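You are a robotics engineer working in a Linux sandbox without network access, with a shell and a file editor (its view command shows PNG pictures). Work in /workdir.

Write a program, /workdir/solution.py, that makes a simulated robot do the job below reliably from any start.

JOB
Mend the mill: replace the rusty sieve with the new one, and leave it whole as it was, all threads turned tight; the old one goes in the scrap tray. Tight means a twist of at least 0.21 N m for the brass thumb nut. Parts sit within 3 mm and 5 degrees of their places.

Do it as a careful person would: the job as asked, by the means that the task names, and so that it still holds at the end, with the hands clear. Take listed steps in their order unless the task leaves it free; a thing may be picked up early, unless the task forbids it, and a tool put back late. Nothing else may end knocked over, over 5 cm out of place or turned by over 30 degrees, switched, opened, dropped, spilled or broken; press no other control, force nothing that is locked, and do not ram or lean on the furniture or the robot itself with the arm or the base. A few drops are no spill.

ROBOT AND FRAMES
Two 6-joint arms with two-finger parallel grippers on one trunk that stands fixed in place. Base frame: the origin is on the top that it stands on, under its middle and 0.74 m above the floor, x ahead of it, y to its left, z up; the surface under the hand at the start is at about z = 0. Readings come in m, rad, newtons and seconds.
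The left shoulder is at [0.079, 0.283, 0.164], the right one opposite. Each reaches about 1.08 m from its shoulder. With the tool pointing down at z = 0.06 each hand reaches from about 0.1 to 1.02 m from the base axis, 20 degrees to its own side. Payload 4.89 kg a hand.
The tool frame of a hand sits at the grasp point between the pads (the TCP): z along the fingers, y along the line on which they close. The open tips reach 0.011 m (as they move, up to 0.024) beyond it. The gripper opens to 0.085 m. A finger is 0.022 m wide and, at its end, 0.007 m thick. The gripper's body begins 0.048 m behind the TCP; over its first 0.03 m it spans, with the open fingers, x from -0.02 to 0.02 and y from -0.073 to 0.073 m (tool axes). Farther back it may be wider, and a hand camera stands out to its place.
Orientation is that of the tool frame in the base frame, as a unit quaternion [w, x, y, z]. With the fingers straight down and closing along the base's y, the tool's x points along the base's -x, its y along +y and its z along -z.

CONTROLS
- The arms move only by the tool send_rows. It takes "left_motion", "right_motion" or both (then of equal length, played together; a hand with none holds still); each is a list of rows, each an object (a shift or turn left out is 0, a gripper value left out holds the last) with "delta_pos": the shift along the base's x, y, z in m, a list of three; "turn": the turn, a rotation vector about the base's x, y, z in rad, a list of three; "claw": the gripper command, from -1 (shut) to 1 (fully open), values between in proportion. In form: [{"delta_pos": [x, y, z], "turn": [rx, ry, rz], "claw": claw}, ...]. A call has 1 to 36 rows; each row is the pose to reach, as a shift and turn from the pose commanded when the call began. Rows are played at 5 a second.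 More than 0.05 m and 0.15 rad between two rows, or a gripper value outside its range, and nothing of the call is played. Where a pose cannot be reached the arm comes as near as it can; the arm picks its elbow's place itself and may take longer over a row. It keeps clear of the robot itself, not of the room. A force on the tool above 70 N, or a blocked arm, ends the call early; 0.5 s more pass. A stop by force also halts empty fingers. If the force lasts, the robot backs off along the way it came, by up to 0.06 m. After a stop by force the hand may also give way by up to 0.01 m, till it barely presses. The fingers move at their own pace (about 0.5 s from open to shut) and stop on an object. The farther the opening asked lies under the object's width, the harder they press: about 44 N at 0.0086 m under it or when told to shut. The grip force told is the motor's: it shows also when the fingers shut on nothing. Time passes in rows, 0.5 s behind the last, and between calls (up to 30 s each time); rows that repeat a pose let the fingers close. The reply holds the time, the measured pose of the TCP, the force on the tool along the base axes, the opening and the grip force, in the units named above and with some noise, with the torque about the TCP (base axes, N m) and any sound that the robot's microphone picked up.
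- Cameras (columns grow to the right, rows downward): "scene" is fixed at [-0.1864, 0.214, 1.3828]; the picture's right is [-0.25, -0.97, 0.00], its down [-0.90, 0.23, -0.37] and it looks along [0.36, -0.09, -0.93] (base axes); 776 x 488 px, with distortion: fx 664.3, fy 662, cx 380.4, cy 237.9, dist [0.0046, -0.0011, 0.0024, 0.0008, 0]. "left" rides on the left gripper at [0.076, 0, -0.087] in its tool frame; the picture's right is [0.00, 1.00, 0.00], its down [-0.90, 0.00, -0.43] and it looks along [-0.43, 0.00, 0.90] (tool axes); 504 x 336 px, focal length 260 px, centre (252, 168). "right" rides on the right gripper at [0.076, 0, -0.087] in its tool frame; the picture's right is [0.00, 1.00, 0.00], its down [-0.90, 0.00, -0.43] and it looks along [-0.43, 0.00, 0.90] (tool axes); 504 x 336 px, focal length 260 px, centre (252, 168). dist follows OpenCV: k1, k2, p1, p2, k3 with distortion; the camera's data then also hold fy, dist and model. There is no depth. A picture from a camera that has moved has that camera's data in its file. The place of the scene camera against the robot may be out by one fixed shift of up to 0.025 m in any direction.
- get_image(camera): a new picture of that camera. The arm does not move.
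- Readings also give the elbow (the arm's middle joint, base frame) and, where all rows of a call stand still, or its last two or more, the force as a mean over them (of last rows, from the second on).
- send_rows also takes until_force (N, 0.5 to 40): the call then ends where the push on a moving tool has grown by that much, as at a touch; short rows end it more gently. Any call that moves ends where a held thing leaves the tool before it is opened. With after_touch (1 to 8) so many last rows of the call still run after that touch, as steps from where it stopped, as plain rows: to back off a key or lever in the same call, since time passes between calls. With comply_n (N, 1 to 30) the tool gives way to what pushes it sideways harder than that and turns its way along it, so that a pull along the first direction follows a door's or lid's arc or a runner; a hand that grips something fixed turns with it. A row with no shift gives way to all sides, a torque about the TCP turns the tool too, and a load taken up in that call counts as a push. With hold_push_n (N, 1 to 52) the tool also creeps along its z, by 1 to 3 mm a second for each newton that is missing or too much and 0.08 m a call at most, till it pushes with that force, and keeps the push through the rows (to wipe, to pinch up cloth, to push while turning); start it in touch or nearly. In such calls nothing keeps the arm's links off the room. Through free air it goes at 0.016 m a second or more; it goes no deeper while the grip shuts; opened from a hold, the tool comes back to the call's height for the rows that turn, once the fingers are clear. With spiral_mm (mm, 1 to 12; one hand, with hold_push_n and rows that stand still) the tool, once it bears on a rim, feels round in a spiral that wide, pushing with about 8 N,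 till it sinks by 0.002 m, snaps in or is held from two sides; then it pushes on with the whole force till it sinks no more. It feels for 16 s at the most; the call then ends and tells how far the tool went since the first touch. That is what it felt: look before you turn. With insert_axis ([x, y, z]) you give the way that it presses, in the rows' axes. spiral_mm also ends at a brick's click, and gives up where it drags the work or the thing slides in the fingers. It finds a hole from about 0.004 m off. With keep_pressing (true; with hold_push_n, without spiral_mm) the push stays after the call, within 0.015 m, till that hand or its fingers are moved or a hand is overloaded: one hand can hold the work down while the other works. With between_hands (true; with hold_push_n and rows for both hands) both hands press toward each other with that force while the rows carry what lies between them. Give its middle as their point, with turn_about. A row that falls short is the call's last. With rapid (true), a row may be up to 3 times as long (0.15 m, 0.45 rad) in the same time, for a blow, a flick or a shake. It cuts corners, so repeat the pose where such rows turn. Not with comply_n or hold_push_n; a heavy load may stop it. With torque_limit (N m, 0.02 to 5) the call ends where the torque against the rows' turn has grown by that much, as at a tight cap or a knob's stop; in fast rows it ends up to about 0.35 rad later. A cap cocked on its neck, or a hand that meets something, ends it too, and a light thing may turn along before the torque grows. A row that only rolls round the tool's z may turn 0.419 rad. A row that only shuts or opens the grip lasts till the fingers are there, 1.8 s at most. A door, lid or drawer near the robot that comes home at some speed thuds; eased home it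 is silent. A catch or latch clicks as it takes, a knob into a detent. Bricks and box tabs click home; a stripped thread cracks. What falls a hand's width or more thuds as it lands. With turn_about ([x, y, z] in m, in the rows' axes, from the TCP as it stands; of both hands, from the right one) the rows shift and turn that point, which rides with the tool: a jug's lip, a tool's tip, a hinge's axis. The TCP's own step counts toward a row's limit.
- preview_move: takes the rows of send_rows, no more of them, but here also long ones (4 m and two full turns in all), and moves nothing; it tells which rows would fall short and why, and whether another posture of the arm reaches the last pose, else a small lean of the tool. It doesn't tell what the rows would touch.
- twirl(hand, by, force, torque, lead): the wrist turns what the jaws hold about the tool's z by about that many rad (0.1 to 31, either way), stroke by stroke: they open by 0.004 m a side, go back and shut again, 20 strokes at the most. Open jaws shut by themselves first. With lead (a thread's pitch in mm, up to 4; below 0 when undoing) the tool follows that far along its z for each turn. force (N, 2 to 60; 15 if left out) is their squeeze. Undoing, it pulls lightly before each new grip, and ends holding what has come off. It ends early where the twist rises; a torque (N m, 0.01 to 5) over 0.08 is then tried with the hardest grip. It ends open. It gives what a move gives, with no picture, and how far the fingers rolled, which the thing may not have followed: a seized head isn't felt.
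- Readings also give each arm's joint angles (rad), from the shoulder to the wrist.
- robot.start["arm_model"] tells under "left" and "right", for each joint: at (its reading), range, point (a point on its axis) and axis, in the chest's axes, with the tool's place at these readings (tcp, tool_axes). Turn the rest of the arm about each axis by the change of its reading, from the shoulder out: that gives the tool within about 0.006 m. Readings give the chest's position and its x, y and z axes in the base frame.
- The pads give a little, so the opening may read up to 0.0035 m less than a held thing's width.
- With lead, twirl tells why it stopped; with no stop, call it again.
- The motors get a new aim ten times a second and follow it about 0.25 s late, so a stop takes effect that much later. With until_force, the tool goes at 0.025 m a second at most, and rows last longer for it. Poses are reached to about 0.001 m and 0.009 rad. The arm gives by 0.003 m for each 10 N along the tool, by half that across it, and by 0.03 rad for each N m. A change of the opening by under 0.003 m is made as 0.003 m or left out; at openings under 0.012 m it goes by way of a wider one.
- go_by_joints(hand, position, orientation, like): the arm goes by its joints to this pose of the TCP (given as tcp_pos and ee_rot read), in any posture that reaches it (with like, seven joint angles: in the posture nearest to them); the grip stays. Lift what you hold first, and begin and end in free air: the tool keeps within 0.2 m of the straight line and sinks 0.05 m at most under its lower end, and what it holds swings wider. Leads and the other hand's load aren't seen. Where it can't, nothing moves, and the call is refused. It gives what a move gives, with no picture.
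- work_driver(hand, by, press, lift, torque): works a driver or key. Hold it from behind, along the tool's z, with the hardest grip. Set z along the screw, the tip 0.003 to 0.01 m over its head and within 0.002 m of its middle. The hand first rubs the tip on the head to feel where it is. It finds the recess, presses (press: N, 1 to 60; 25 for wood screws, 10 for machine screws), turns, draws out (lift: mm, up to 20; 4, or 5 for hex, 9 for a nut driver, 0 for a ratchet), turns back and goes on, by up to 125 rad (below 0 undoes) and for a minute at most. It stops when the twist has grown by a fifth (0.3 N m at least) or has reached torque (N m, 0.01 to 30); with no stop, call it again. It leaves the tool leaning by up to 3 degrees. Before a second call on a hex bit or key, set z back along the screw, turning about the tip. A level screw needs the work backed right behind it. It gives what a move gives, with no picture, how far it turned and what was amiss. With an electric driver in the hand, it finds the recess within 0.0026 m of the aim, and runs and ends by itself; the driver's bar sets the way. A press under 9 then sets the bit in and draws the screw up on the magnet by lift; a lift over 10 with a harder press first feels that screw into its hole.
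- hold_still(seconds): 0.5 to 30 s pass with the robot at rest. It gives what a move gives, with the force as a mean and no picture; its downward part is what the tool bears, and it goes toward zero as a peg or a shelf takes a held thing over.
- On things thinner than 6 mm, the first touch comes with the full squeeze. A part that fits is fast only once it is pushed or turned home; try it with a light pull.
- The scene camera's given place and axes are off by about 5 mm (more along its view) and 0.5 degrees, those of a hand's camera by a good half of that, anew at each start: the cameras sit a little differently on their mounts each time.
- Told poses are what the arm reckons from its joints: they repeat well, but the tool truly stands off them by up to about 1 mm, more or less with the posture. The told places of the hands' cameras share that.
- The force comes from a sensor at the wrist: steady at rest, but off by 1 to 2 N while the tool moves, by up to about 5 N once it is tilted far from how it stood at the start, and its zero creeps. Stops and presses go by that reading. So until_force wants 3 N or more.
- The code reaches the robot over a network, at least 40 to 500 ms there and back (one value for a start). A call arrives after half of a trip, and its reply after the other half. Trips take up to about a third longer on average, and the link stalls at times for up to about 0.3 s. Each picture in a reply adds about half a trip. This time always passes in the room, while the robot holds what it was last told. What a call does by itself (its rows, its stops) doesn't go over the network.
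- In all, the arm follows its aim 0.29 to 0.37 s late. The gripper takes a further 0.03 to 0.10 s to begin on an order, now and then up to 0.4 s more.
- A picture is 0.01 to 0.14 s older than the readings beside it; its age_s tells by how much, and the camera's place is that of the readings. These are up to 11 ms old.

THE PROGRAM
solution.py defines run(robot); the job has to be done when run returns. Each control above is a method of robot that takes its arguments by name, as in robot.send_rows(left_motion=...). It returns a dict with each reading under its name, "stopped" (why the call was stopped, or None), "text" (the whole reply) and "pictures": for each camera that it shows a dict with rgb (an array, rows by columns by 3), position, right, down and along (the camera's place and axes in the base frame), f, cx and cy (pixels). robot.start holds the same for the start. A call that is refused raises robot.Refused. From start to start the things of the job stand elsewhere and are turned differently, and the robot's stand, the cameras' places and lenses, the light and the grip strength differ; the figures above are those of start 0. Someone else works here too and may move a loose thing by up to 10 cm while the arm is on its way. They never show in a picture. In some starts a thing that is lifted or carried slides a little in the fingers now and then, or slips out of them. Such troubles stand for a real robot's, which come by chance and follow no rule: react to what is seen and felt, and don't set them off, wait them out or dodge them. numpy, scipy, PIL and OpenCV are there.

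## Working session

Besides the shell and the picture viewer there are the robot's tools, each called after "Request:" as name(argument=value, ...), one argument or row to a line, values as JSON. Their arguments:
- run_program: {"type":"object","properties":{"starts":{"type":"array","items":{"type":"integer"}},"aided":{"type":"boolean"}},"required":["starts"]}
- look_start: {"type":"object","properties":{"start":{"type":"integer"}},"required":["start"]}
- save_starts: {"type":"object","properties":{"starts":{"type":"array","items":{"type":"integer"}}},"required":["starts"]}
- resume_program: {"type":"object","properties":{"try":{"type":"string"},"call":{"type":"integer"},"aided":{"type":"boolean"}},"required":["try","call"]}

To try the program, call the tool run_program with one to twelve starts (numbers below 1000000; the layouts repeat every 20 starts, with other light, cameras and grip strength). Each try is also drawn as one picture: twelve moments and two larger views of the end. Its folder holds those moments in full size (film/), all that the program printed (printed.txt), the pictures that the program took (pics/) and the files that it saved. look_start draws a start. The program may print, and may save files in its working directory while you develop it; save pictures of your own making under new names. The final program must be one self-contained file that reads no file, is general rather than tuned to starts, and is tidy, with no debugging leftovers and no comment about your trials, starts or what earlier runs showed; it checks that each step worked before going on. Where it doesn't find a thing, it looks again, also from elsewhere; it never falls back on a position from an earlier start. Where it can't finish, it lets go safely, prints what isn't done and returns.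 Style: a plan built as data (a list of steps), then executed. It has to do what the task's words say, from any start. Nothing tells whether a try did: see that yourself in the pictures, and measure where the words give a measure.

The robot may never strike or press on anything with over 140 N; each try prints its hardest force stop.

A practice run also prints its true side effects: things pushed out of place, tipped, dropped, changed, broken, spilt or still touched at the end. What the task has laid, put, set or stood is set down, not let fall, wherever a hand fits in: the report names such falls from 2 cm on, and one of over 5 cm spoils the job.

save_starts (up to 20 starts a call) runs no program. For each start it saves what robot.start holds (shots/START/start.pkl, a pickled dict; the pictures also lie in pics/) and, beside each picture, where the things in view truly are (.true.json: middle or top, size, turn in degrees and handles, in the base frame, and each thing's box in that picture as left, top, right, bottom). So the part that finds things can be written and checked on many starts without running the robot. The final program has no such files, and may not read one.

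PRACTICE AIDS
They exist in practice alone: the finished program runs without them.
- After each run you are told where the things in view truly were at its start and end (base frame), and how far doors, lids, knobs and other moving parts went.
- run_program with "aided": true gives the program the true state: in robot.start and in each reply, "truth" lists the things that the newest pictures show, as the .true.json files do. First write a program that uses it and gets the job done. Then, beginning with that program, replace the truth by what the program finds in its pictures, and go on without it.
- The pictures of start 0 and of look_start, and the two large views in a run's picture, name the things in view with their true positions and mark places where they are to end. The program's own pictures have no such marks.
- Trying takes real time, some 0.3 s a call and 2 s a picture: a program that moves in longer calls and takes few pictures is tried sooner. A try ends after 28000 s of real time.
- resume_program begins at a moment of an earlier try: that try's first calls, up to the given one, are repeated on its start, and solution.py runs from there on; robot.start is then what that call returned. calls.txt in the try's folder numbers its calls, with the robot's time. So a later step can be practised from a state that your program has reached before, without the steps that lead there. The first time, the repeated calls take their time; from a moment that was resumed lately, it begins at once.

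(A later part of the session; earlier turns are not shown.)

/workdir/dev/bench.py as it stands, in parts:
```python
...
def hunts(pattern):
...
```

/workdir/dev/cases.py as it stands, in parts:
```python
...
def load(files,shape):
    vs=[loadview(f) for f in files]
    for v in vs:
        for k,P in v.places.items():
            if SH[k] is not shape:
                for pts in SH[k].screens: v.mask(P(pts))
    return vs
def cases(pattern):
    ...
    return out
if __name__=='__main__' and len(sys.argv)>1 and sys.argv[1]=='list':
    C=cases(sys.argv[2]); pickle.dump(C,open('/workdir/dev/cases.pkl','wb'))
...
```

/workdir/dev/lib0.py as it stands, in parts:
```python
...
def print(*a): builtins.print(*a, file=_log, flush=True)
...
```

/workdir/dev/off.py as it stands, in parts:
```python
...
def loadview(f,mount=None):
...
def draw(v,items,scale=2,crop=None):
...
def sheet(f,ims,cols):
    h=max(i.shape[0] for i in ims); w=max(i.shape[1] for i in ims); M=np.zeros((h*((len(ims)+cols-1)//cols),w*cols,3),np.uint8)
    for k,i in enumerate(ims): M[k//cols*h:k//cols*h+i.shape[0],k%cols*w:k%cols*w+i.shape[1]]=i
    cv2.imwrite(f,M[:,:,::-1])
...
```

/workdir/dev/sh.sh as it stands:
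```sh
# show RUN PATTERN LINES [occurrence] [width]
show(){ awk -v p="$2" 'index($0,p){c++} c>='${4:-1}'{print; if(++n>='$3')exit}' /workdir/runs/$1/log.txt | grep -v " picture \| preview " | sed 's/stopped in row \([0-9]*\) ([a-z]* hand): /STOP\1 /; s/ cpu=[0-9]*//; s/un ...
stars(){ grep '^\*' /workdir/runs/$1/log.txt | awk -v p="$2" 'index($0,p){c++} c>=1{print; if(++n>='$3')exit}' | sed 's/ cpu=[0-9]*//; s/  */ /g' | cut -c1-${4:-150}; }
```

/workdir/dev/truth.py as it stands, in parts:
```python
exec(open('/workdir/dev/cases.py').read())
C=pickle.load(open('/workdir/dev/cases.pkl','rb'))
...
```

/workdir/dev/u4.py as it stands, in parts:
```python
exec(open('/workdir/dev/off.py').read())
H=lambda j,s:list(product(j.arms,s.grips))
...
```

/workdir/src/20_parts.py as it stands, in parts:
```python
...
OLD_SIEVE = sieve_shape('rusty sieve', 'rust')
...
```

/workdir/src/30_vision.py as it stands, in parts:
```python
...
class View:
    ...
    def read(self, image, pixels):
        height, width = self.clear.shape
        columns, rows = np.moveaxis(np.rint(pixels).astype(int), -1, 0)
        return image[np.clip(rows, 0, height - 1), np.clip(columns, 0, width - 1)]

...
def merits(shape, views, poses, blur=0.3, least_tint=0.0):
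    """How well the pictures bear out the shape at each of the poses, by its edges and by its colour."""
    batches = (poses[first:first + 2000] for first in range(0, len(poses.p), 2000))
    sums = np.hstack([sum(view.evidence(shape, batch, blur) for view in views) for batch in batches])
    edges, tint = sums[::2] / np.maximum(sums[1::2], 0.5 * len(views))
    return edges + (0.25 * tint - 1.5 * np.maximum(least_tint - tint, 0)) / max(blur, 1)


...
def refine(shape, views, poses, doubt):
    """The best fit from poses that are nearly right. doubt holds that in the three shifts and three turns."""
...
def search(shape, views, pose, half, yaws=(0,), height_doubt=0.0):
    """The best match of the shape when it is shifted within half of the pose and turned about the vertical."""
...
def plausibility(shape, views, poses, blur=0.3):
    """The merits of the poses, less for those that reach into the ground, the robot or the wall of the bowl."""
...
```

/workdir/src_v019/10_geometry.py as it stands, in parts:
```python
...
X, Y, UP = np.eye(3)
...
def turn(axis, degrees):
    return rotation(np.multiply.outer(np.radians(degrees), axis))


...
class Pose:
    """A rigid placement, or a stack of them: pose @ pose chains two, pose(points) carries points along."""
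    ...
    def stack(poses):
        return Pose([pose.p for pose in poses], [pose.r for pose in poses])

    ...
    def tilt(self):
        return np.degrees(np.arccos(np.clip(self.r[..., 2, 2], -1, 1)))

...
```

```bash
cd /workdir; . dev/sh.sh; for s in 44 45 46 47 48 49 50 51; do echo "== $s"; grep -h "DROP (\|hunt near\|thick 0.004\|!!!!!" runs/022_start$s/log.txt | grep -v "does not stand\|no room" | sed 's/ cpu=[0-9]*//; s/  */ /g; s/trueyaw=[^ ]* //; s/ yaw=[^ ]*//; s/put the rusty sieve in the scrap tray: //; s/seat the new sieve: //' | grep -v "slipped" | cut -c3-135 | head -9; done
```

```text
== 44
hunt near rusty sieve p=[245. 34.6 53.9] tilt=175.7 merit=0.83 ERR=[ 1.6 0.4 -18.1] truetilt=0
hunt near rusty sieve p=[243.4 34.4 50.3] tilt=4.0 merit=0.82 ERR=[-0.2 -1.2 2.2] truetilt=0
DROP ('new sieve', 'on') at r=0.039
hunt near new sieve p=[220.5 72.1 84.1] tilt=138.6 merit=0.96 ERR=[0.8 1.1 0.1] truetilt=138
choose left margin 0.0005 thick 0.004 cost 3.22 take -6/51 leave -14/60 exits 3 new sieve p=[399.4 7.8 39. ] tilt=30.0 merit=0.00
hunt near new sieve p=[364.2 -72.5 37.1] tilt=179.2 merit=1.07 ERR=[ 0.1 -1.5 1.1] truetilt=180
choose left margin 0.005 thick 0.004 cost 3.55 take -11/55 leave -179/60 exits 1 new sieve p=[401. 7.6 39. ] tilt=30.0 merit=0.00
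!!!!! the right hand was held up on its way
== 45
DROP ('rusty sieve', 'off') at r=0.149
hunt near rusty sieve p=[223.7 -76.5 28.1] tilt=9.1 merit=1.02 ERR=[ 0.7 -1.6 -0. ] truetilt=9
hunt near rusty sieve p=[224.4 -75.4 28. ] tilt=8.8 merit=1.00 ERR=[ 1.5 -1.6 -0.1] truetilt=9
hunt near rusty sieve p=[ 403.8 -212.8 11.5] tilt=0.2 merit=1.08 ERR=[ 0.8 -0.8 -0.5] truetilt=0
DROP ('new sieve', 'on') at r=0.065
hunt near new sieve p=[242.1 83.8 96.2] tilt=114.9 merit=0.74 ERR=[ 0.7 -0. 0.1] truetilt=115
choose right margin 0.005 thick 0.004 cost 3.10 take 14/36 leave 149/60 exits 1 new sieve p=[399.8 21.6 39. ] tilt=30.0 merit=0.00
hunt near new sieve p=[399. 20.4 11.7] tilt=1.2 merit=1.04 ERR=[ 1. -0.8 -0.3] truetilt=0
== 46
DROP ('rusty sieve', 'off') at r=0.077
hunt near rusty sieve p=[220.2 -12.6 96.7] tilt=109.1 merit=1.00 ERR=[-0.7 0.5 0.7] truetilt=109
choose right margin 0.002 thick 0.004 cost 3.10 take -34/28 leave 13/60 exits 1 rusty sieve p=[392.6 -31.6 39. ] tilt=30.0 merit=0.00
hunt near rusty sieve p=[372.4 -40.3 10.8] tilt=0.1 merit=1.03 ERR=[-0.6 0.7 -1.2] truetilt=0
DROP ('new sieve', 'on') at r=0.037
hunt near new sieve p=[223.6 53.8 84. ] tilt=138.8 merit=0.98 ERR=[ 0.8 -0.5 -0. ] truetilt=139
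choose left margin 0.0005 thick 0.004 cost 3.75 take -165/14 leave -32/60 exits 3 new sieve p=[274.5 219.3 39. ] tilt=30.0 merit=0.00
!!!!! the fingers did not get to the new sieve
hunt near new sieve p=[223.7 53.4 83.8] tilt=138.9 merit=0.99 ERR=[ 0.9 -0.9 -0.2] truetilt=139
== 47
DROP ('rusty sieve', 'off') at r=0.088
hunt near rusty sieve p=[280.4 -92.3 115.4] tilt=0.1 merit=1.07 ERR=[ 0.4 -0.3 -0.6] truetilt=0
DROP ('new sieve', 'on') at r=0.036
hunt near new sieve p=[262.9 -65.8 79.4] tilt=123.9 merit=0.53 ERR=[ 4.1 -111. -2.3] truetilt=138
hunt near new sieve p=[570.2 13.9 68.4] tilt=103.9 merit=0.57 ERR=[326.9 -22.3 -9.5] truetilt=138
hunt near new sieve p=[260.7 28.8 86. ] tilt=143.4 merit=0.68 ERR=[ 1.5 -1.3 1.3] truetilt=138
hunt near new sieve p=[258.5 29.1 84.6] tilt=138.2 merit=0.66 ERR=[-0.8 -0.2 0.7] truetilt=138
hunt near new sieve p=[258.4 29.2 84. ] tilt=138.2 merit=0.71 ERR=[-0.9 -0.1 0.1] truetilt=138
choose right margin 0.0005 thick 0.004 cost 3.35 take -96/53 leave -103/40 exits 3 new sieve p=[331.1 218.2 53.3] tilt=50.0 merit=0.0
== 48
DROP ('rusty sieve', 'off') at r=0.082
hunt near rusty sieve p=[288.4 -75.4 115.5] tilt=0.2 merit=1.06 ERR=[ 0.5 0.6 -0.5] truetilt=0
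DROP ('new sieve', 'on') at r=0.114
hunt near new sieve p=[212.9 -18.3 87.4] tilt=96.0 merit=0.52 ERR=[ -54.6 -191.5 59.1] truetilt=154
hunt near new sieve p=[254.9 164.1 38.1] tilt=153.3 merit=0.84 ERR=[ 0.1 -0.7 0.3] truetilt=154
choose left margin 0.005 thick 0.004 cost 3.35 take -21/29 leave -57/60 exits 1 new sieve p=[362.2 263.3 39. ] tilt=30.0 merit=0.00
!!!!! the fingers did not get the new sieve
hunt near new sieve p=[248.3 145.7 37.8] tilt=153.1 merit=0.89 ERR=[ 0.6 -1. 0.1] truetilt=154
choose left margin 0.005 thick 0.004 cost 3.22 take -24/42 leave -57/60 exits 3 new sieve p=[362.2 263.3 39. ] tilt=30.0 merit=0.00
== 49
DROP ('rusty sieve', 'off') at r=0.031
hunt near rusty sieve p=[274.3 -20.3 85.4] tilt=137.7 merit=1.12 ERR=[ 0.8 -0.2 0.5] truetilt=138
choose left margin 0.0005 thick 0.004 cost 3.62 take -10/26 leave -16/60 exits 3 rusty sieve p=[405.6 287.4 39. ] tilt=30.0 merit=0.0
!!!!! the fingers did not get to the rusty sieve
hunt near rusty sieve p=[271.6 -22.1 84.9] tilt=138.1 merit=1.02 ERR=[ 0.1 -0.9 1. ] truetilt=138
choose left margin 0.0005 thick 0.004 cost 3.35 take -52/44 leave -31/60 exits 3 rusty sieve p=[407.1 286.8 39. ] tilt=30.0 merit=0.0
!!!!! the fingers did not get the rusty sieve
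hunt near rusty sieve p=[260.8 13.5 83.9] tilt=138.4 merit=1.11 ERR=[ 0.8 -0.2 0.9] truetilt=139
choose right margin 0.0005 thick 0.004 cost 3.62 take -15/26 leave 104/60 exits 3 rusty sieve p=[378.2 -79.8 39. ] tilt=30.0 merit=0.
== 50
DROP ('rusty sieve', 'off') at r=0.079
hunt near rusty sieve p=[284. -58.3 79.6] tilt=38.3 merit=1.02 ERR=[ 0.8 -1.1 0. ] truetilt=38
hunt near rusty sieve p=[447.5 -30.4 11.1] tilt=0.2 merit=1.04 ERR=[ 1.6 -0.5 -0.9] truetilt=0
DROP ('new sieve', 'on') at r=0.093
hunt near new sieve p=[267.2 78. 115.6] tilt=0.7 merit=1.10 ERR=[-1.6 -0.1 -0.4] truetilt=0
== 51
hunt near crank p=[286.7 -0.5 93.8] tilt=64.3 merit=0.85 ERR=[ 0.8 1.1 -0.3] truetilt=64
hunt near crank p=[ 444. -191. 12.] tilt=0.2 merit=0.99 ERR=[-0.2 1.1 -0. ] truetilt=0
DROP ('rusty sieve', 'off') at r=0.083
hunt near rusty sieve p=[285.4 -19.3 79.3] tilt=38.0 merit=1.00 ERR=[ 0.8 1.1 -0.3] truetilt=38
hunt near rusty sieve p=[446. -9.9 11. ] tilt=0.5 merit=1.02 ERR=[ 0.1 1. -1. ] truetilt=0
DROP ('new sieve', 'on') at r=0.018
hunt near new sieve p=[284.3 70. 86.6] tilt=139.0 merit=0.74 ERR=[0. 0.9 2.6] truetilt=139
choose left margin 0.0005 thick 0.004 cost 3.22 take -139/55 leave -30/60 exits 3 new sieve p=[329.2 233.7 39. ] tilt=30.0 merit=0.00
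```

```bash
cd /workdir && python3 - <<'E'
import glob,re,numpy as np
for f in sorted(glob.glob('runs/0[12]*_start*/log.txt')):
    if f[5:8]<'017': continue
    L=[l for l in open(f) if ' picture ' not in l and ' preview ' not in l]
    for i,l in enumerate(L):
        if 'slipped' in l and not any('DROP (' in x for x in L[i-3:i]):
            mv=[x for x in L[:i] if x.startswith('#')]
            P=lambda x:np.array(re.search(r'[lr] \[(.*?)\]',x)[1].split(),float); T=lambda x:int(re.search(r'\[(\d+)\]',x)[1]); W=lambda x:float(re.search(r'w=(\S+)',x)[1])
            k=len(mv)-2
            while abs(W(mv[k-1])-W(mv[k]))<3: k-=1
            nxt=next((x for x in L[i:] if 'hunt near' in x),'')
            print(f[5:16],re.search(r': the (.*) slipped',l)[1],'grip at',P(mv[k]).round(),'moved',(P(mv[-1])-P(mv[k])).round(),'dt',T(mv[-1])-T(mv[k]),'calls',len(mv)-1-k,'w',W(mv[k]),'->',(re.search(r'p=(\[.*?\])',nxt) or ['',''])[1],(re.search(r'truetilt=(\S+)',nxt) or ['',''])[1])
E
```

```text
Traceback (most recent call last):
  File "<stdin>", line 10, in <module>
  File "<stdin>", line 8, in <lambda>
ValueError: could not convert string to float: '-158/0'
```

```bash
cd /workdir && cat > dev/slips.py <<'E'
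import glob,re,numpy as np
for f in sorted(glob.glob('runs/0[1-9]*_start*/log.txt')):
    if f[5:8]<'017': continue
    L=[l for l in open(f) if ' picture ' not in l and ' preview ' not in l]
    for i,l in enumerate(L):
        if 'slipped' in l and not any('DROP (' in x for x in L[i-3:i]):
            mv=[x for x in L[:i] if x.startswith('#') and ' w=' in x]
            P=lambda x:np.array(re.search(r'[lr] \[(.*?)\]',x)[1].split(),float); T=lambda x:int(re.search(r'\[(\d+)\]',x)[1]); W=lambda x:float(re.search(r' w=(\S+)',x)[1])
            k=len(mv)-2
            while abs(W(mv[k-1])-W(mv[k]))<3: k-=1
            nxt=next((x for x in L[i:] if 'hunt near' in x),'')
            print(f[5:16],re.search(r': the (.*) slipped',l)[1],'z',P(mv[k])[2].round(),'moved',(P(mv[-1])-P(mv[k])).round(),'dt',T(mv[-1])-T(mv[k]),'calls',len(mv)-1-k,'w',W(mv[k]),'->',(re.search(r'p=(\[.*?\])',nxt) or ['',''])[1],(re.search(r'truetilt=(\S+)',nxt) or ['',''])[1])
E
python3 dev/slips.py | sed 's/  */ /g'
```

```text
017_start14 thumb nut z 194.0 moved [ 120. -175. -119.] dt 6 calls 2 w 31.7 -> [ 359.2 -135.4 11.7] 0
018_start21 thumb nut z 194.0 moved [ 59. -58. 0.] dt 2 calls 1 w 32.0 -> [273.6 -0.5 57.4] 18
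018_start22 thumb nut z 194.0 moved [ 2. -3. -1.] dt 1 calls 1 w 31.2 -> [293.1 -6.1 145.2] 0
018_start25 new sieve z 45.0 moved [ -1. 0. 132.] dt 6 calls 1 w 20.0 -> [200.4 245. 11.9] 0
019_start32 thumb nut z 194.0 moved [ 81. -118. 1.] dt 2 calls 1 w 31.2 -> [400. -51.9 10.5] 180
019_start32 crank z 139.0 moved [ -0. -0. 101.] dt 5 calls 1 w 20.0 -> [286.7 1.9 54.3] 1
019_start43 crank z 138.0 moved [-0. 0. 36.] dt 4 calls 1 w 20.1 -> [242.3 64.8 54.5] 1
019_start43 thumb nut z 161.0 moved [ 118. -123. 33.] dt 10 calls 4 w 31.3 -> [322.6 -56.5 15.3] 90
019_start43 thumb nut z 39.0 moved [ 0. 0. 150.] dt 8 calls 1 w 31.6 -> [ 398.8 -186.6 12.4] 0
019_start43 thumb nut z 41.0 moved [-0. 0. 34.] dt 3 calls 1 w 31.6 -> [ 398.8 -185.6 12.3] 0
022_start44 rusty sieve z 79.0 moved [-0. -0. 35.] dt 3 calls 1 w 18.5 -> [245. 34.6 53.9] 0
022_start45 rusty sieve z 59.0 moved [-0. -0. 30.] dt 2 calls 1 w 20.1 -> [224.4 -75.4 28. ] 9
022_start51 crank z 138.0 moved [ -0. -0. 100.] dt 6 calls 1 w 20.0 -> [286.7 -0.5 93.8] 64
022_start51 new sieve z 127.0 moved [119. 219. -18.] dt 26 calls 7 w 7.1 -> 
```

```bash
cd /workdir && . dev/sh.sh; show 022_start44 "thick 0.004" 24 1 140| tail -17; echo; show 022_start44 "thick 0.004" 32 2 140 | tail -20
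```

```text
* confirm new sieve p=[220.2 72. 84.1] yaw=-159.5 tilt=138.4 merit=0.75 ERR=[0.5 1.1 0.1] trueyaw=170.0 truetilt=138
#278 [634] l [278.8 135.2 214.5] yaw=-6/51 w=22.4 F=[-0.1, -2.5, 1.9] Mz=-0.21 
#279 [639] l [278.7 135.2 137.5] yaw=-6/51 w=22.4 F=[-0.2, -2.2, 2.5] Mz=-0.18 {'uf': 6} 
* confirm new sieve p=[220.1 71.8 84.3] yaw=-159.5 tilt=138.3 merit=0.79 ERR=[0.4 0.9 0.3] trueyaw=170.0 truetilt=138
#281 [640] l [278.3 134.4 138.3] yaw=-6/51 w=22.4 F=[-0.5, -2.2, 2.3] Mz=-0.17 
#282 [643] l [253.9 115.2 113.3] yaw=-6/51 w=22.4 F=[-0.4, -2.6, 2.3] Mz=-0.23 {'uf': 5} 
#283 [644] l [254.8 115. 113.2] yaw=-6/51 w=22.4 F=[-1.0, -1.1, 2.0] Mz=-0.25 
#284 [647] l [261.4 88.2 130.5] yaw=-6/51 w=22.4 F=[-1.3, -0.8, 1.2] Mz=-0.25 {'uf': 6} 
#285 [650] l [262.2 88.4 130.7] yaw=-6/50 w=2.9 F=[-0.5, -2.7, 2.3] Mz=-0.22 
* confirm new sieve p=[223.9 56.7 92.5] yaw=-170.7 tilt=122.9 merit=0.06 ERR=[ 3.7 38.7 -4.1] trueyaw=-178.0 truetilt=131
#287 [652] l [260.9 88.1 131.7] yaw=-6/50 w=2.9 F=[-0.5, -1.7, -2.5] Mz=-0.23 {'uf': 5} STOP3 the force on the tool changed 
* lift binds [ 0. 1. -4.8]
#288 [653] l [260.5 88.2 131.3] yaw=-6/50 w=2.9 F=[0.0, -2.8, -3.5] Mz=-0.25 {'uf': 10} 
#289 [655] l [261.5 88.8 138.3] yaw=-6/51 w=2.9 F=[-0.8, -2.6, -4.0] Mz=-0.17 {'uf': 5} 
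#290 [658] l [275. 102.5 137.4] yaw=-6/51 w=2.9 F=[-0.9, -2.3, -3.5] Mz=-0.13 {'uf': 5} 
#291 [665] l [274.9 102.5 271. ] yaw=-6/51 w=2.9 F=[-0.2, -2.5, -3.7] Mz=-0.23 {'uf': 5} 
* held [-2.4 -0.5 7.7] new sieve p=[234.4 69.4 241. ] yaw=-171.1 tilt=124.2 merit=0.16 ERR=[ 0.4 36.3 4.2] trueyaw=-179.0 truetilt=132

#345 [809] l [ 348.6 -160. 69.3] yaw=-11/55 w=22.1 F=[-1.4, 1.9, -3.7] Mz=-0.23 stops so far: 1, the hardest at 70 N
#346 [812] l [ 354.1 -128. 46.4] yaw=-11/55 w=22.1 F=[-1.3, 1.9, -4.1] Mz=-0.22 {'uf': 5} stops so far: 1, the hardest at 70 N
#347 [813] l [ 355.2 -127.5 46.5] yaw=-11/55 w=22.1 F=[-1.5, 1.7, -3.9] Mz=-0.24 stops so far: 1, the hardest at 70 N
#348 [816] l [ 358. -110.9 80.6] yaw=-11/55 w=22.1 F=[-1.2, 1.3, -4.6] Mz=-0.22 {'uf': 6} stops so far: 1, the hardest at 70 N
#349 [817] l [ 358. -110.9 80.6] yaw=-11/55 w=2.1 F=[-1.0, 1.8, -4.0] Mz=-0.22 stops so far: 1, the hardest at 70 N
* confirm new sieve p=[367.5 -59.6 46.7] yaw=79.6 tilt=145.4 merit=0.94 ERR=[ 2.2 -5.2 3.8] trueyaw=-57.0 truetilt=146
#351 [823] l [ 357.6 -110.9 177.8] yaw=-11/55 w=2.1 F=[-1.4, 2.3, -4.3] Mz=-0.26 {'uf': 5} stops so far: 1, the hardest at 70 N
* held [-0.4 -1.8 1.4] new sieve p=[366.7 -61.5 145. ] yaw=79.6 tilt=145.1 merit=0.93 ERR=[ 1.4 -5.3 6.2] trueyaw=-56.0 truetilt=144
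#353 [831] l [402. -45.7 129.7] yaw=180/60 w=2.3 F=[-3.7, -0.2, -5.2] Mz=-0.09 stops so far: 1, the hardest at 70 N
#354 [833] l [402. -45.6 129.6] yaw=180/60 w=2.3 F=[-3.8, 0.0, -4.9] Mz=-0.11 stops so far: 1, the hardest at 70 N
#355 [834] l [402.2 -45.8 106.6] yaw=180/61 w=2.1 F=[-3.9, -0.9, -3.6] Mz=-0.16 stops so far: 1, the hardest at 70 N
#356 [836] l [402.6 -45.4 81.9] yaw=180/61 w=2.1 F=[-1.4, 1.7, -4.8] Mz=-0.2 {'uf': 4} stops so far: 1, the hardest at 70 N
#357 [839] l [402.2 -45.6 65.1] yaw=180/61 w=2.3 F=[-0.9, 2.5, -3.2] Mz=-0.19 {'uf': 3.5} STOP11 the force on the tool changed stops so far:
#358 [841] l [402.2 -45.5 65.3] yaw=179/61 w=22.1 F=[-1.6, 1.8, -4.4] Mz=-0.24 stops so far: 1, the hardest at 70 N
#359 [842] l [401.9 -80.7 84.4] yaw=179/61 w=22.1 F=[-1.3, 2.2, -4.1] Mz=-0.22 stops so far: 1, the hardest at 70 N
#360 [844] l [402.6 -80. 215.2] yaw=179/61 w=22.1 F=[-1.5, 1.8, -5.2] Mz=-0.25 stops so far: 1, the hardest at 70 N
#361 [852] l [419.8 420.1 360.1] yaw=0/1 w=22.1 F=[-0.2, 0.5, -0.8] Mz=-0.05 stops so far: 1, the hardest at 70 N
#363 [856] r [431.8 14.8 275.7] yaw=-0/25 w=85.3 F=[-1.0, -0.9, -0.1] Mz=-0.09 stops so far: 1, the hardest at 70 N
#366 [861] r [412.5 51.6 273.2] yaw=-105/0 w=85.3 F=[-0.4, -0.7, 0.0] Mz=0.01 stops so far: 1, the hardest at 70 N
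#369 [866] r [362.7 4.1 273.6] yaw=15/0 w=85.3 F=[-0.8, -0.4, 0.3] Mz=0.01 stops so far: 1, the hardest at 70 N
```

```bash
cd /workdir && . dev/sh.sh; show 022_start51 "thick 0.004" 30 1 140| tail -19; echo; show 022_start46 "thick 0.004" 14 2 140 | tail -6; show 022_start48 "thick 0.004" 14 1 140 | tail -6
```

```text
#409 [950] l [194.2 88.5 130.6] yaw=-140/55 w=22.0 F=[2.8, 3.6, 0.1] Mz=-0.43 
#410 [953] l [226.8 85.8 108.5] yaw=-140/55 w=22.0 F=[1.8, 4.0, -0.3] Mz=-0.45 {'uf': 5} 
#411 [954] l [227.5 86.2 108.3] yaw=-140/55 w=22.0 F=[2.4, 4.0, 0.1] Mz=-0.48 
#412 [957] l [235.4 60.9 126.3] yaw=-140/55 w=22.8 F=[1.2, 6.6, -1.2] Mz=-0.39 {'uf': 6} 
#413 [960] l [235.2 60. 126.6] yaw=-140/54 w=7.1 F=[2.4, 3.9, -1.7] Mz=-0.45 
* confirm new sieve p=[287.3 53.6 93.3] yaw=-39.7 tilt=125.5 merit=0.11 ERR=[-13.9 40.4 4.3] trueyaw=77.0 truetilt=137
#415 [963] l [236.4 60.8 127.6] yaw=-141/53 w=7.1 F=[2.3, 4.3, -5.4] Mz=-0.41 {'uf': 5} STOP3 the force on the tool changed 
* lift binds [-0.1 0.4 -3.7]
#416 [964] l [234.7 60.3 126.7] yaw=-140/55 w=7.1 F=[2.5, 3.9, -5.4] Mz=-0.47 {'uf': 10} 
#417 [966] l [234.5 59.9 134.3] yaw=-139/56 w=7.6 F=[2.7, 5.0, -6.5] Mz=-0.48 {'uf': 5} 
#418 [968] l [220.2 74.2 133.6] yaw=-139/56 w=7.6 F=[2.1, 3.7, -6.2] Mz=-0.43 {'uf': 5} 
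#419 [976] l [220.6 73.7 263.5] yaw=-140/56 w=7.6 F=[2.4, 4.4, -6.6] Mz=-0.54 {'uf': 5} 
* held [ 4.4 1.8 -0.7] new sieve p=[277.4 67.7 231.2] yaw=-41.4 tilt=129.2 merit=0.22 ERR=[-11.2 44.2 3.6] trueyaw=73.0 truetilt=138
#421 [983] l [355.6 279. 246.1] yaw=-30/61 w=5.6 F=[0.1, 2.3, -6.5] Mz=0.12 
#422 [986] l [354.1 278.7 109.1] yaw=-31/64 w=21.6 F=[-1.6, 3.2, 6.4] Mz=-0.22 
* !!!!! seat the new sieve: the new sieve slipped out of the fingers
#423 [987] l [354.6 279. 106.8] yaw=-30/62 w=22.4 F=[0.0, 2.6, -2.4] Mz=0.12 
#424 [989] l [371.9 309.7 125.2] yaw=-30/62 w=22.4 F=[-0.3, 2.7, -3.0] Mz=0.14 
#425 [991] l [372.4 309.9 215.8] yaw=-30/62 w=22.4 F=[0.1, 2.6, -1.7] Mz=0.13 

* confirm new sieve p=[223.7 53.7 83.4] yaw=15.4 tilt=138.8 merit=0.98 ERR=[ 0.9 -0.6 -0.7] trueyaw=130.0 truetilt=139
#398 [696] l [208.4 98.6 172.8] yaw=-165/14 w=22.0 F=[-0.1, 0.3, -0.1] Mz=0.03 
#399 [699] l [211.2 91.5 141.4] yaw=-165/14 w=22.0 F=[0.1, -0.3, -0.3] Mz=0.02 {'uf': 5} STOP6 the force on the tool changed 
* !!!!! seat the new sieve: the fingers did not get to the new sieve
#400 [700] l [211.3 91.6 141.8] yaw=-165/14 w=38.0 F=[0.6, -0.6, 1.2] Mz=0.01 
#401 [702] l [207. 100.3 180.6] yaw=-165/14 w=38.0 F=[-0.4, 0.1, 0.0] Mz=0.03 {'uf': 8} 
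* confirm new sieve p=[254.8 163.3 37.1] yaw=129.8 tilt=153.4 merit=0.81 ERR=[ 0. -1.5 -0.7] trueyaw=102.0 truetilt=154
#315 [751] l [286.3 224.9 105.2] yaw=-21/30 w=22.0 F=[1.4, -2.1, 2.0] Mz=-0.2 
#316 [754] l [275.9 208.4 69.8] yaw=-21/30 w=22.0 F=[1.2, -1.9, 2.1] Mz=-0.19 {'uf': 5} 
#317 [758] l [263.5 169.1 111.2] yaw=-21/30 w=22.0 F=[1.3, -1.8, 1.6] Mz=-0.21 {'uf': 6} 
#318 [760] l [263.4 168.3 111.1] yaw=-21/30 w=0.0 F=[1.7, -1.9, 1.0] Mz=-0.23 
* !!!!! seat the new sieve: the fingers did not get the new sieve
```

```bash
cd /workdir && . dev/sh.sh; grep -h "choose\|STOP\|stopped in" runs/022_start46/log.txt | tail -14 | sed 's/stopped in row \([0-9]*\) ([a-z]* hand): /STOP\1 /; s/ cpu=[0-9]*//; s/until_force/uf/; s/  */ /g' | cut -c1-95; cat > dev/pics.py <<'E'
exec(open('/workdir/dev/off.py').read())
ims=[]
for a in sys.argv[1:]:
    if '_' in a: R='/workdir/runs/'+a; L=open(R+'/log.txt').read().split('\n'); continue
    l=[l for l in L if ' picture ' in l and int(l.split()[0][1:])<=int(a)][-1]; v=loadview(f'{R}/{l.split()[-1]}.pkl'); im=v.rgb.copy(); cv2.putText(im,R[-2:]+l.split()[0],(5,20),0,.7,(0,255,0),2); ims.append(im)
sheet('/tmp/s.png',ims,3)
E
python3 dev/pics.py 022_start46 397 380 377 022_start44 280 286 292
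```

```text
* choose left margin 0.0005 thick 0.004 cost 3.75 take -165/14 leave -32/60 exits 3 new sieve p
#399 [699] l [211.2 91.5 141.4] yaw=-165/14 w=22.0 F=[0.1, -0.3, -0.3] Mz=0.02 {'uf': 5} STOP6 
* choose left margin 0.0005 thick 0.004 cost 3.75 take -164/14 leave -32/60 exits 3 new sieve p
#448 [810] l [210.4 90.1 138.7] yaw=-164/14 w=22.0 F=[0.5, -0.6, 1.8] Mz=0.03 {'uf': 5} STOP6 t
* choose left margin 0.0005 thick 0.004 cost 3.75 take -164/14 leave -17/60 exits 3 new sieve p
#504 [926] l [207.5 92.2 143.5] yaw=-164/14 w=22.0 F=[-0.1, 0.6, 1.6] Mz=0.02 {'uf': 5} STOP4 t
* choose left margin 0.0005 thick 0.004 cost 3.75 take -172/15 leave -32/60 exits 3 new sieve p
#553 [1039] l [224.6 92.2 139.3] yaw=-172/15 w=22.4 F=[0.6, 0.0, 0.9] Mz=0.03 {'uf': 5} STOP6 t
* choose left margin 0.0005 thick 0.004 cost 3.75 take -173/16 leave -32/60 exits 3 new sieve p
#602 [1150] l [225.2 92.5 139.3] yaw=-174/15 w=22.0 F=[0.5, 0.4, 1.9] Mz=0.04 {'uf': 5} STOP5 t
* choose left margin 0.002 thick 0.004 cost 3.75 take -168/14 leave -17/60 exits 3 new sieve p=
#653 [1261] l [217.8 90.4 139. ] yaw=-168/14 w=22.0 F=[0.6, -0.1, 1.9] Mz=0.03 {'uf': 5} STOP6 
* choose left margin 0.0005 thick 0.004 cost 3.55 take -163/15 leave -32/60 exits 3 new sieve p
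#703 [1374] l [206.1 91.9 143.4] yaw=-162/15 w=21.7 F=[-0.2, 0.8, 2.6] Mz=0.02 {'uf': 5} STOP4 
```

View /tmp/s.png

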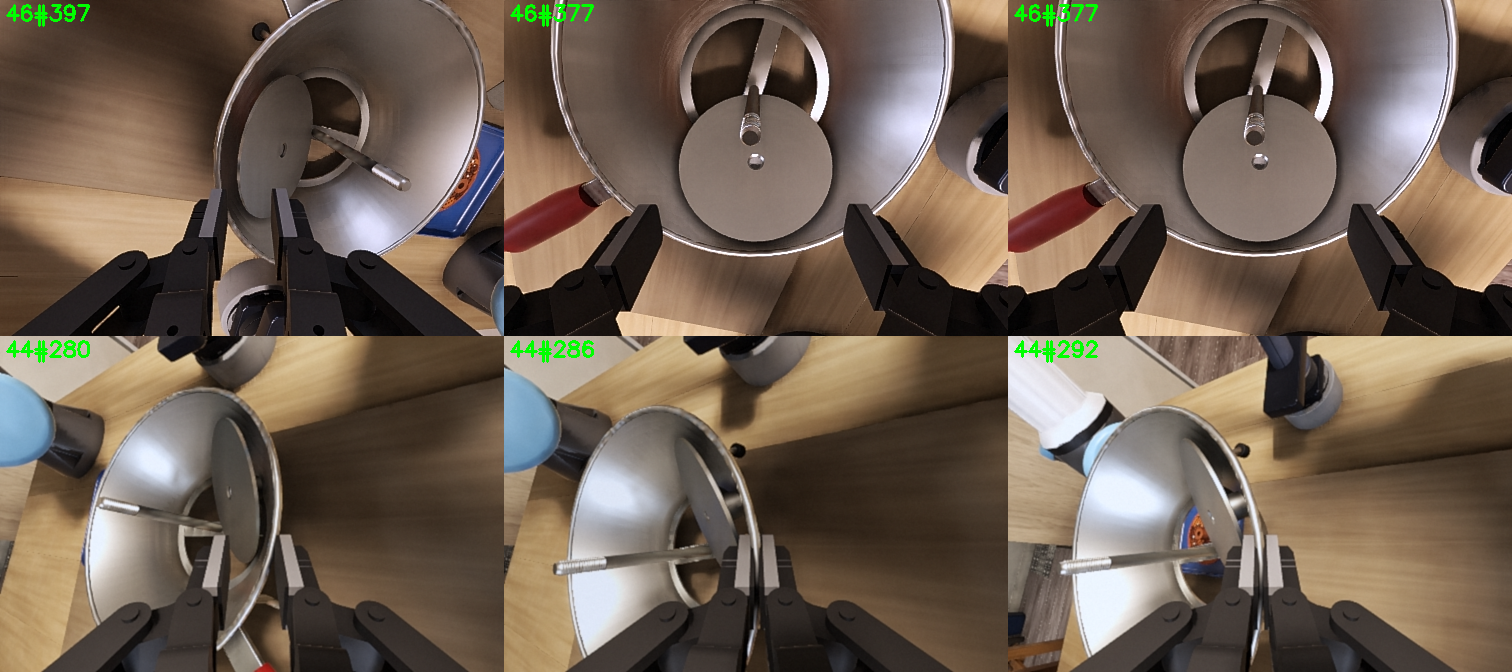

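```bash
cd /workdir && cat > /tmp/f4.py <<'E'
exec(open('/workdir/dev/cases.py').read().replace("__name__=='__main__'","False"))
H=[h for h in hunts('022_start44')][:2]
vs=load(H[0]['files']+H[1]['files'],OLD_SIEVE); m=vs[-1].mill
def sc(P): return plausibility(OLD_SIEVE,vs,Pose.stack([P]))[0].round(2), merits(OLD_SIEVE,vs,Pose.stack([P]))[0].round(2),P.p*1000,P.tilt.round(1)
S=Pose(m(0.048*UP)); print(sc(S)); print(sc(search(OLD_SIEVE,vs,S,(0.003,0.003,0)).pose)); R=refine(OLD_SIEVE,vs,[S],[0.003]*3+[0.1]*3).pose; print(sc(R))
F=refine(OLD_SIEVE,vs,[S@Pose(0.005*UP,turn(X,180))],[0.003]*3+[0.1]*3).pose; print(sc(F))
sheet('/tmp/s.png',[cv2.resize(draw(v,[(OLD_SIEVE,S)],3,(S.p,95)),(380,380)) for v in vs[4:8]],4)
E
python3 /tmp/f4.py
```

```text
(np.float64(0.75), np.float64(0.75), array([242.01,  33.92,  48.  ]), np.float64(0.0))
(np.float64(0.73), np.float64(0.73), array([244.52,  34.65,  48.  ]), np.float64(0.0))
(np.float64(0.75), np.float64(0.75), array([240.94,  34.58,  50.6 ]), np.float64(4.1))
(np.float64(0.7), np.float64(0.7), array([240.22,  35.1 ,  54.09]), np.float64(177.5))
```

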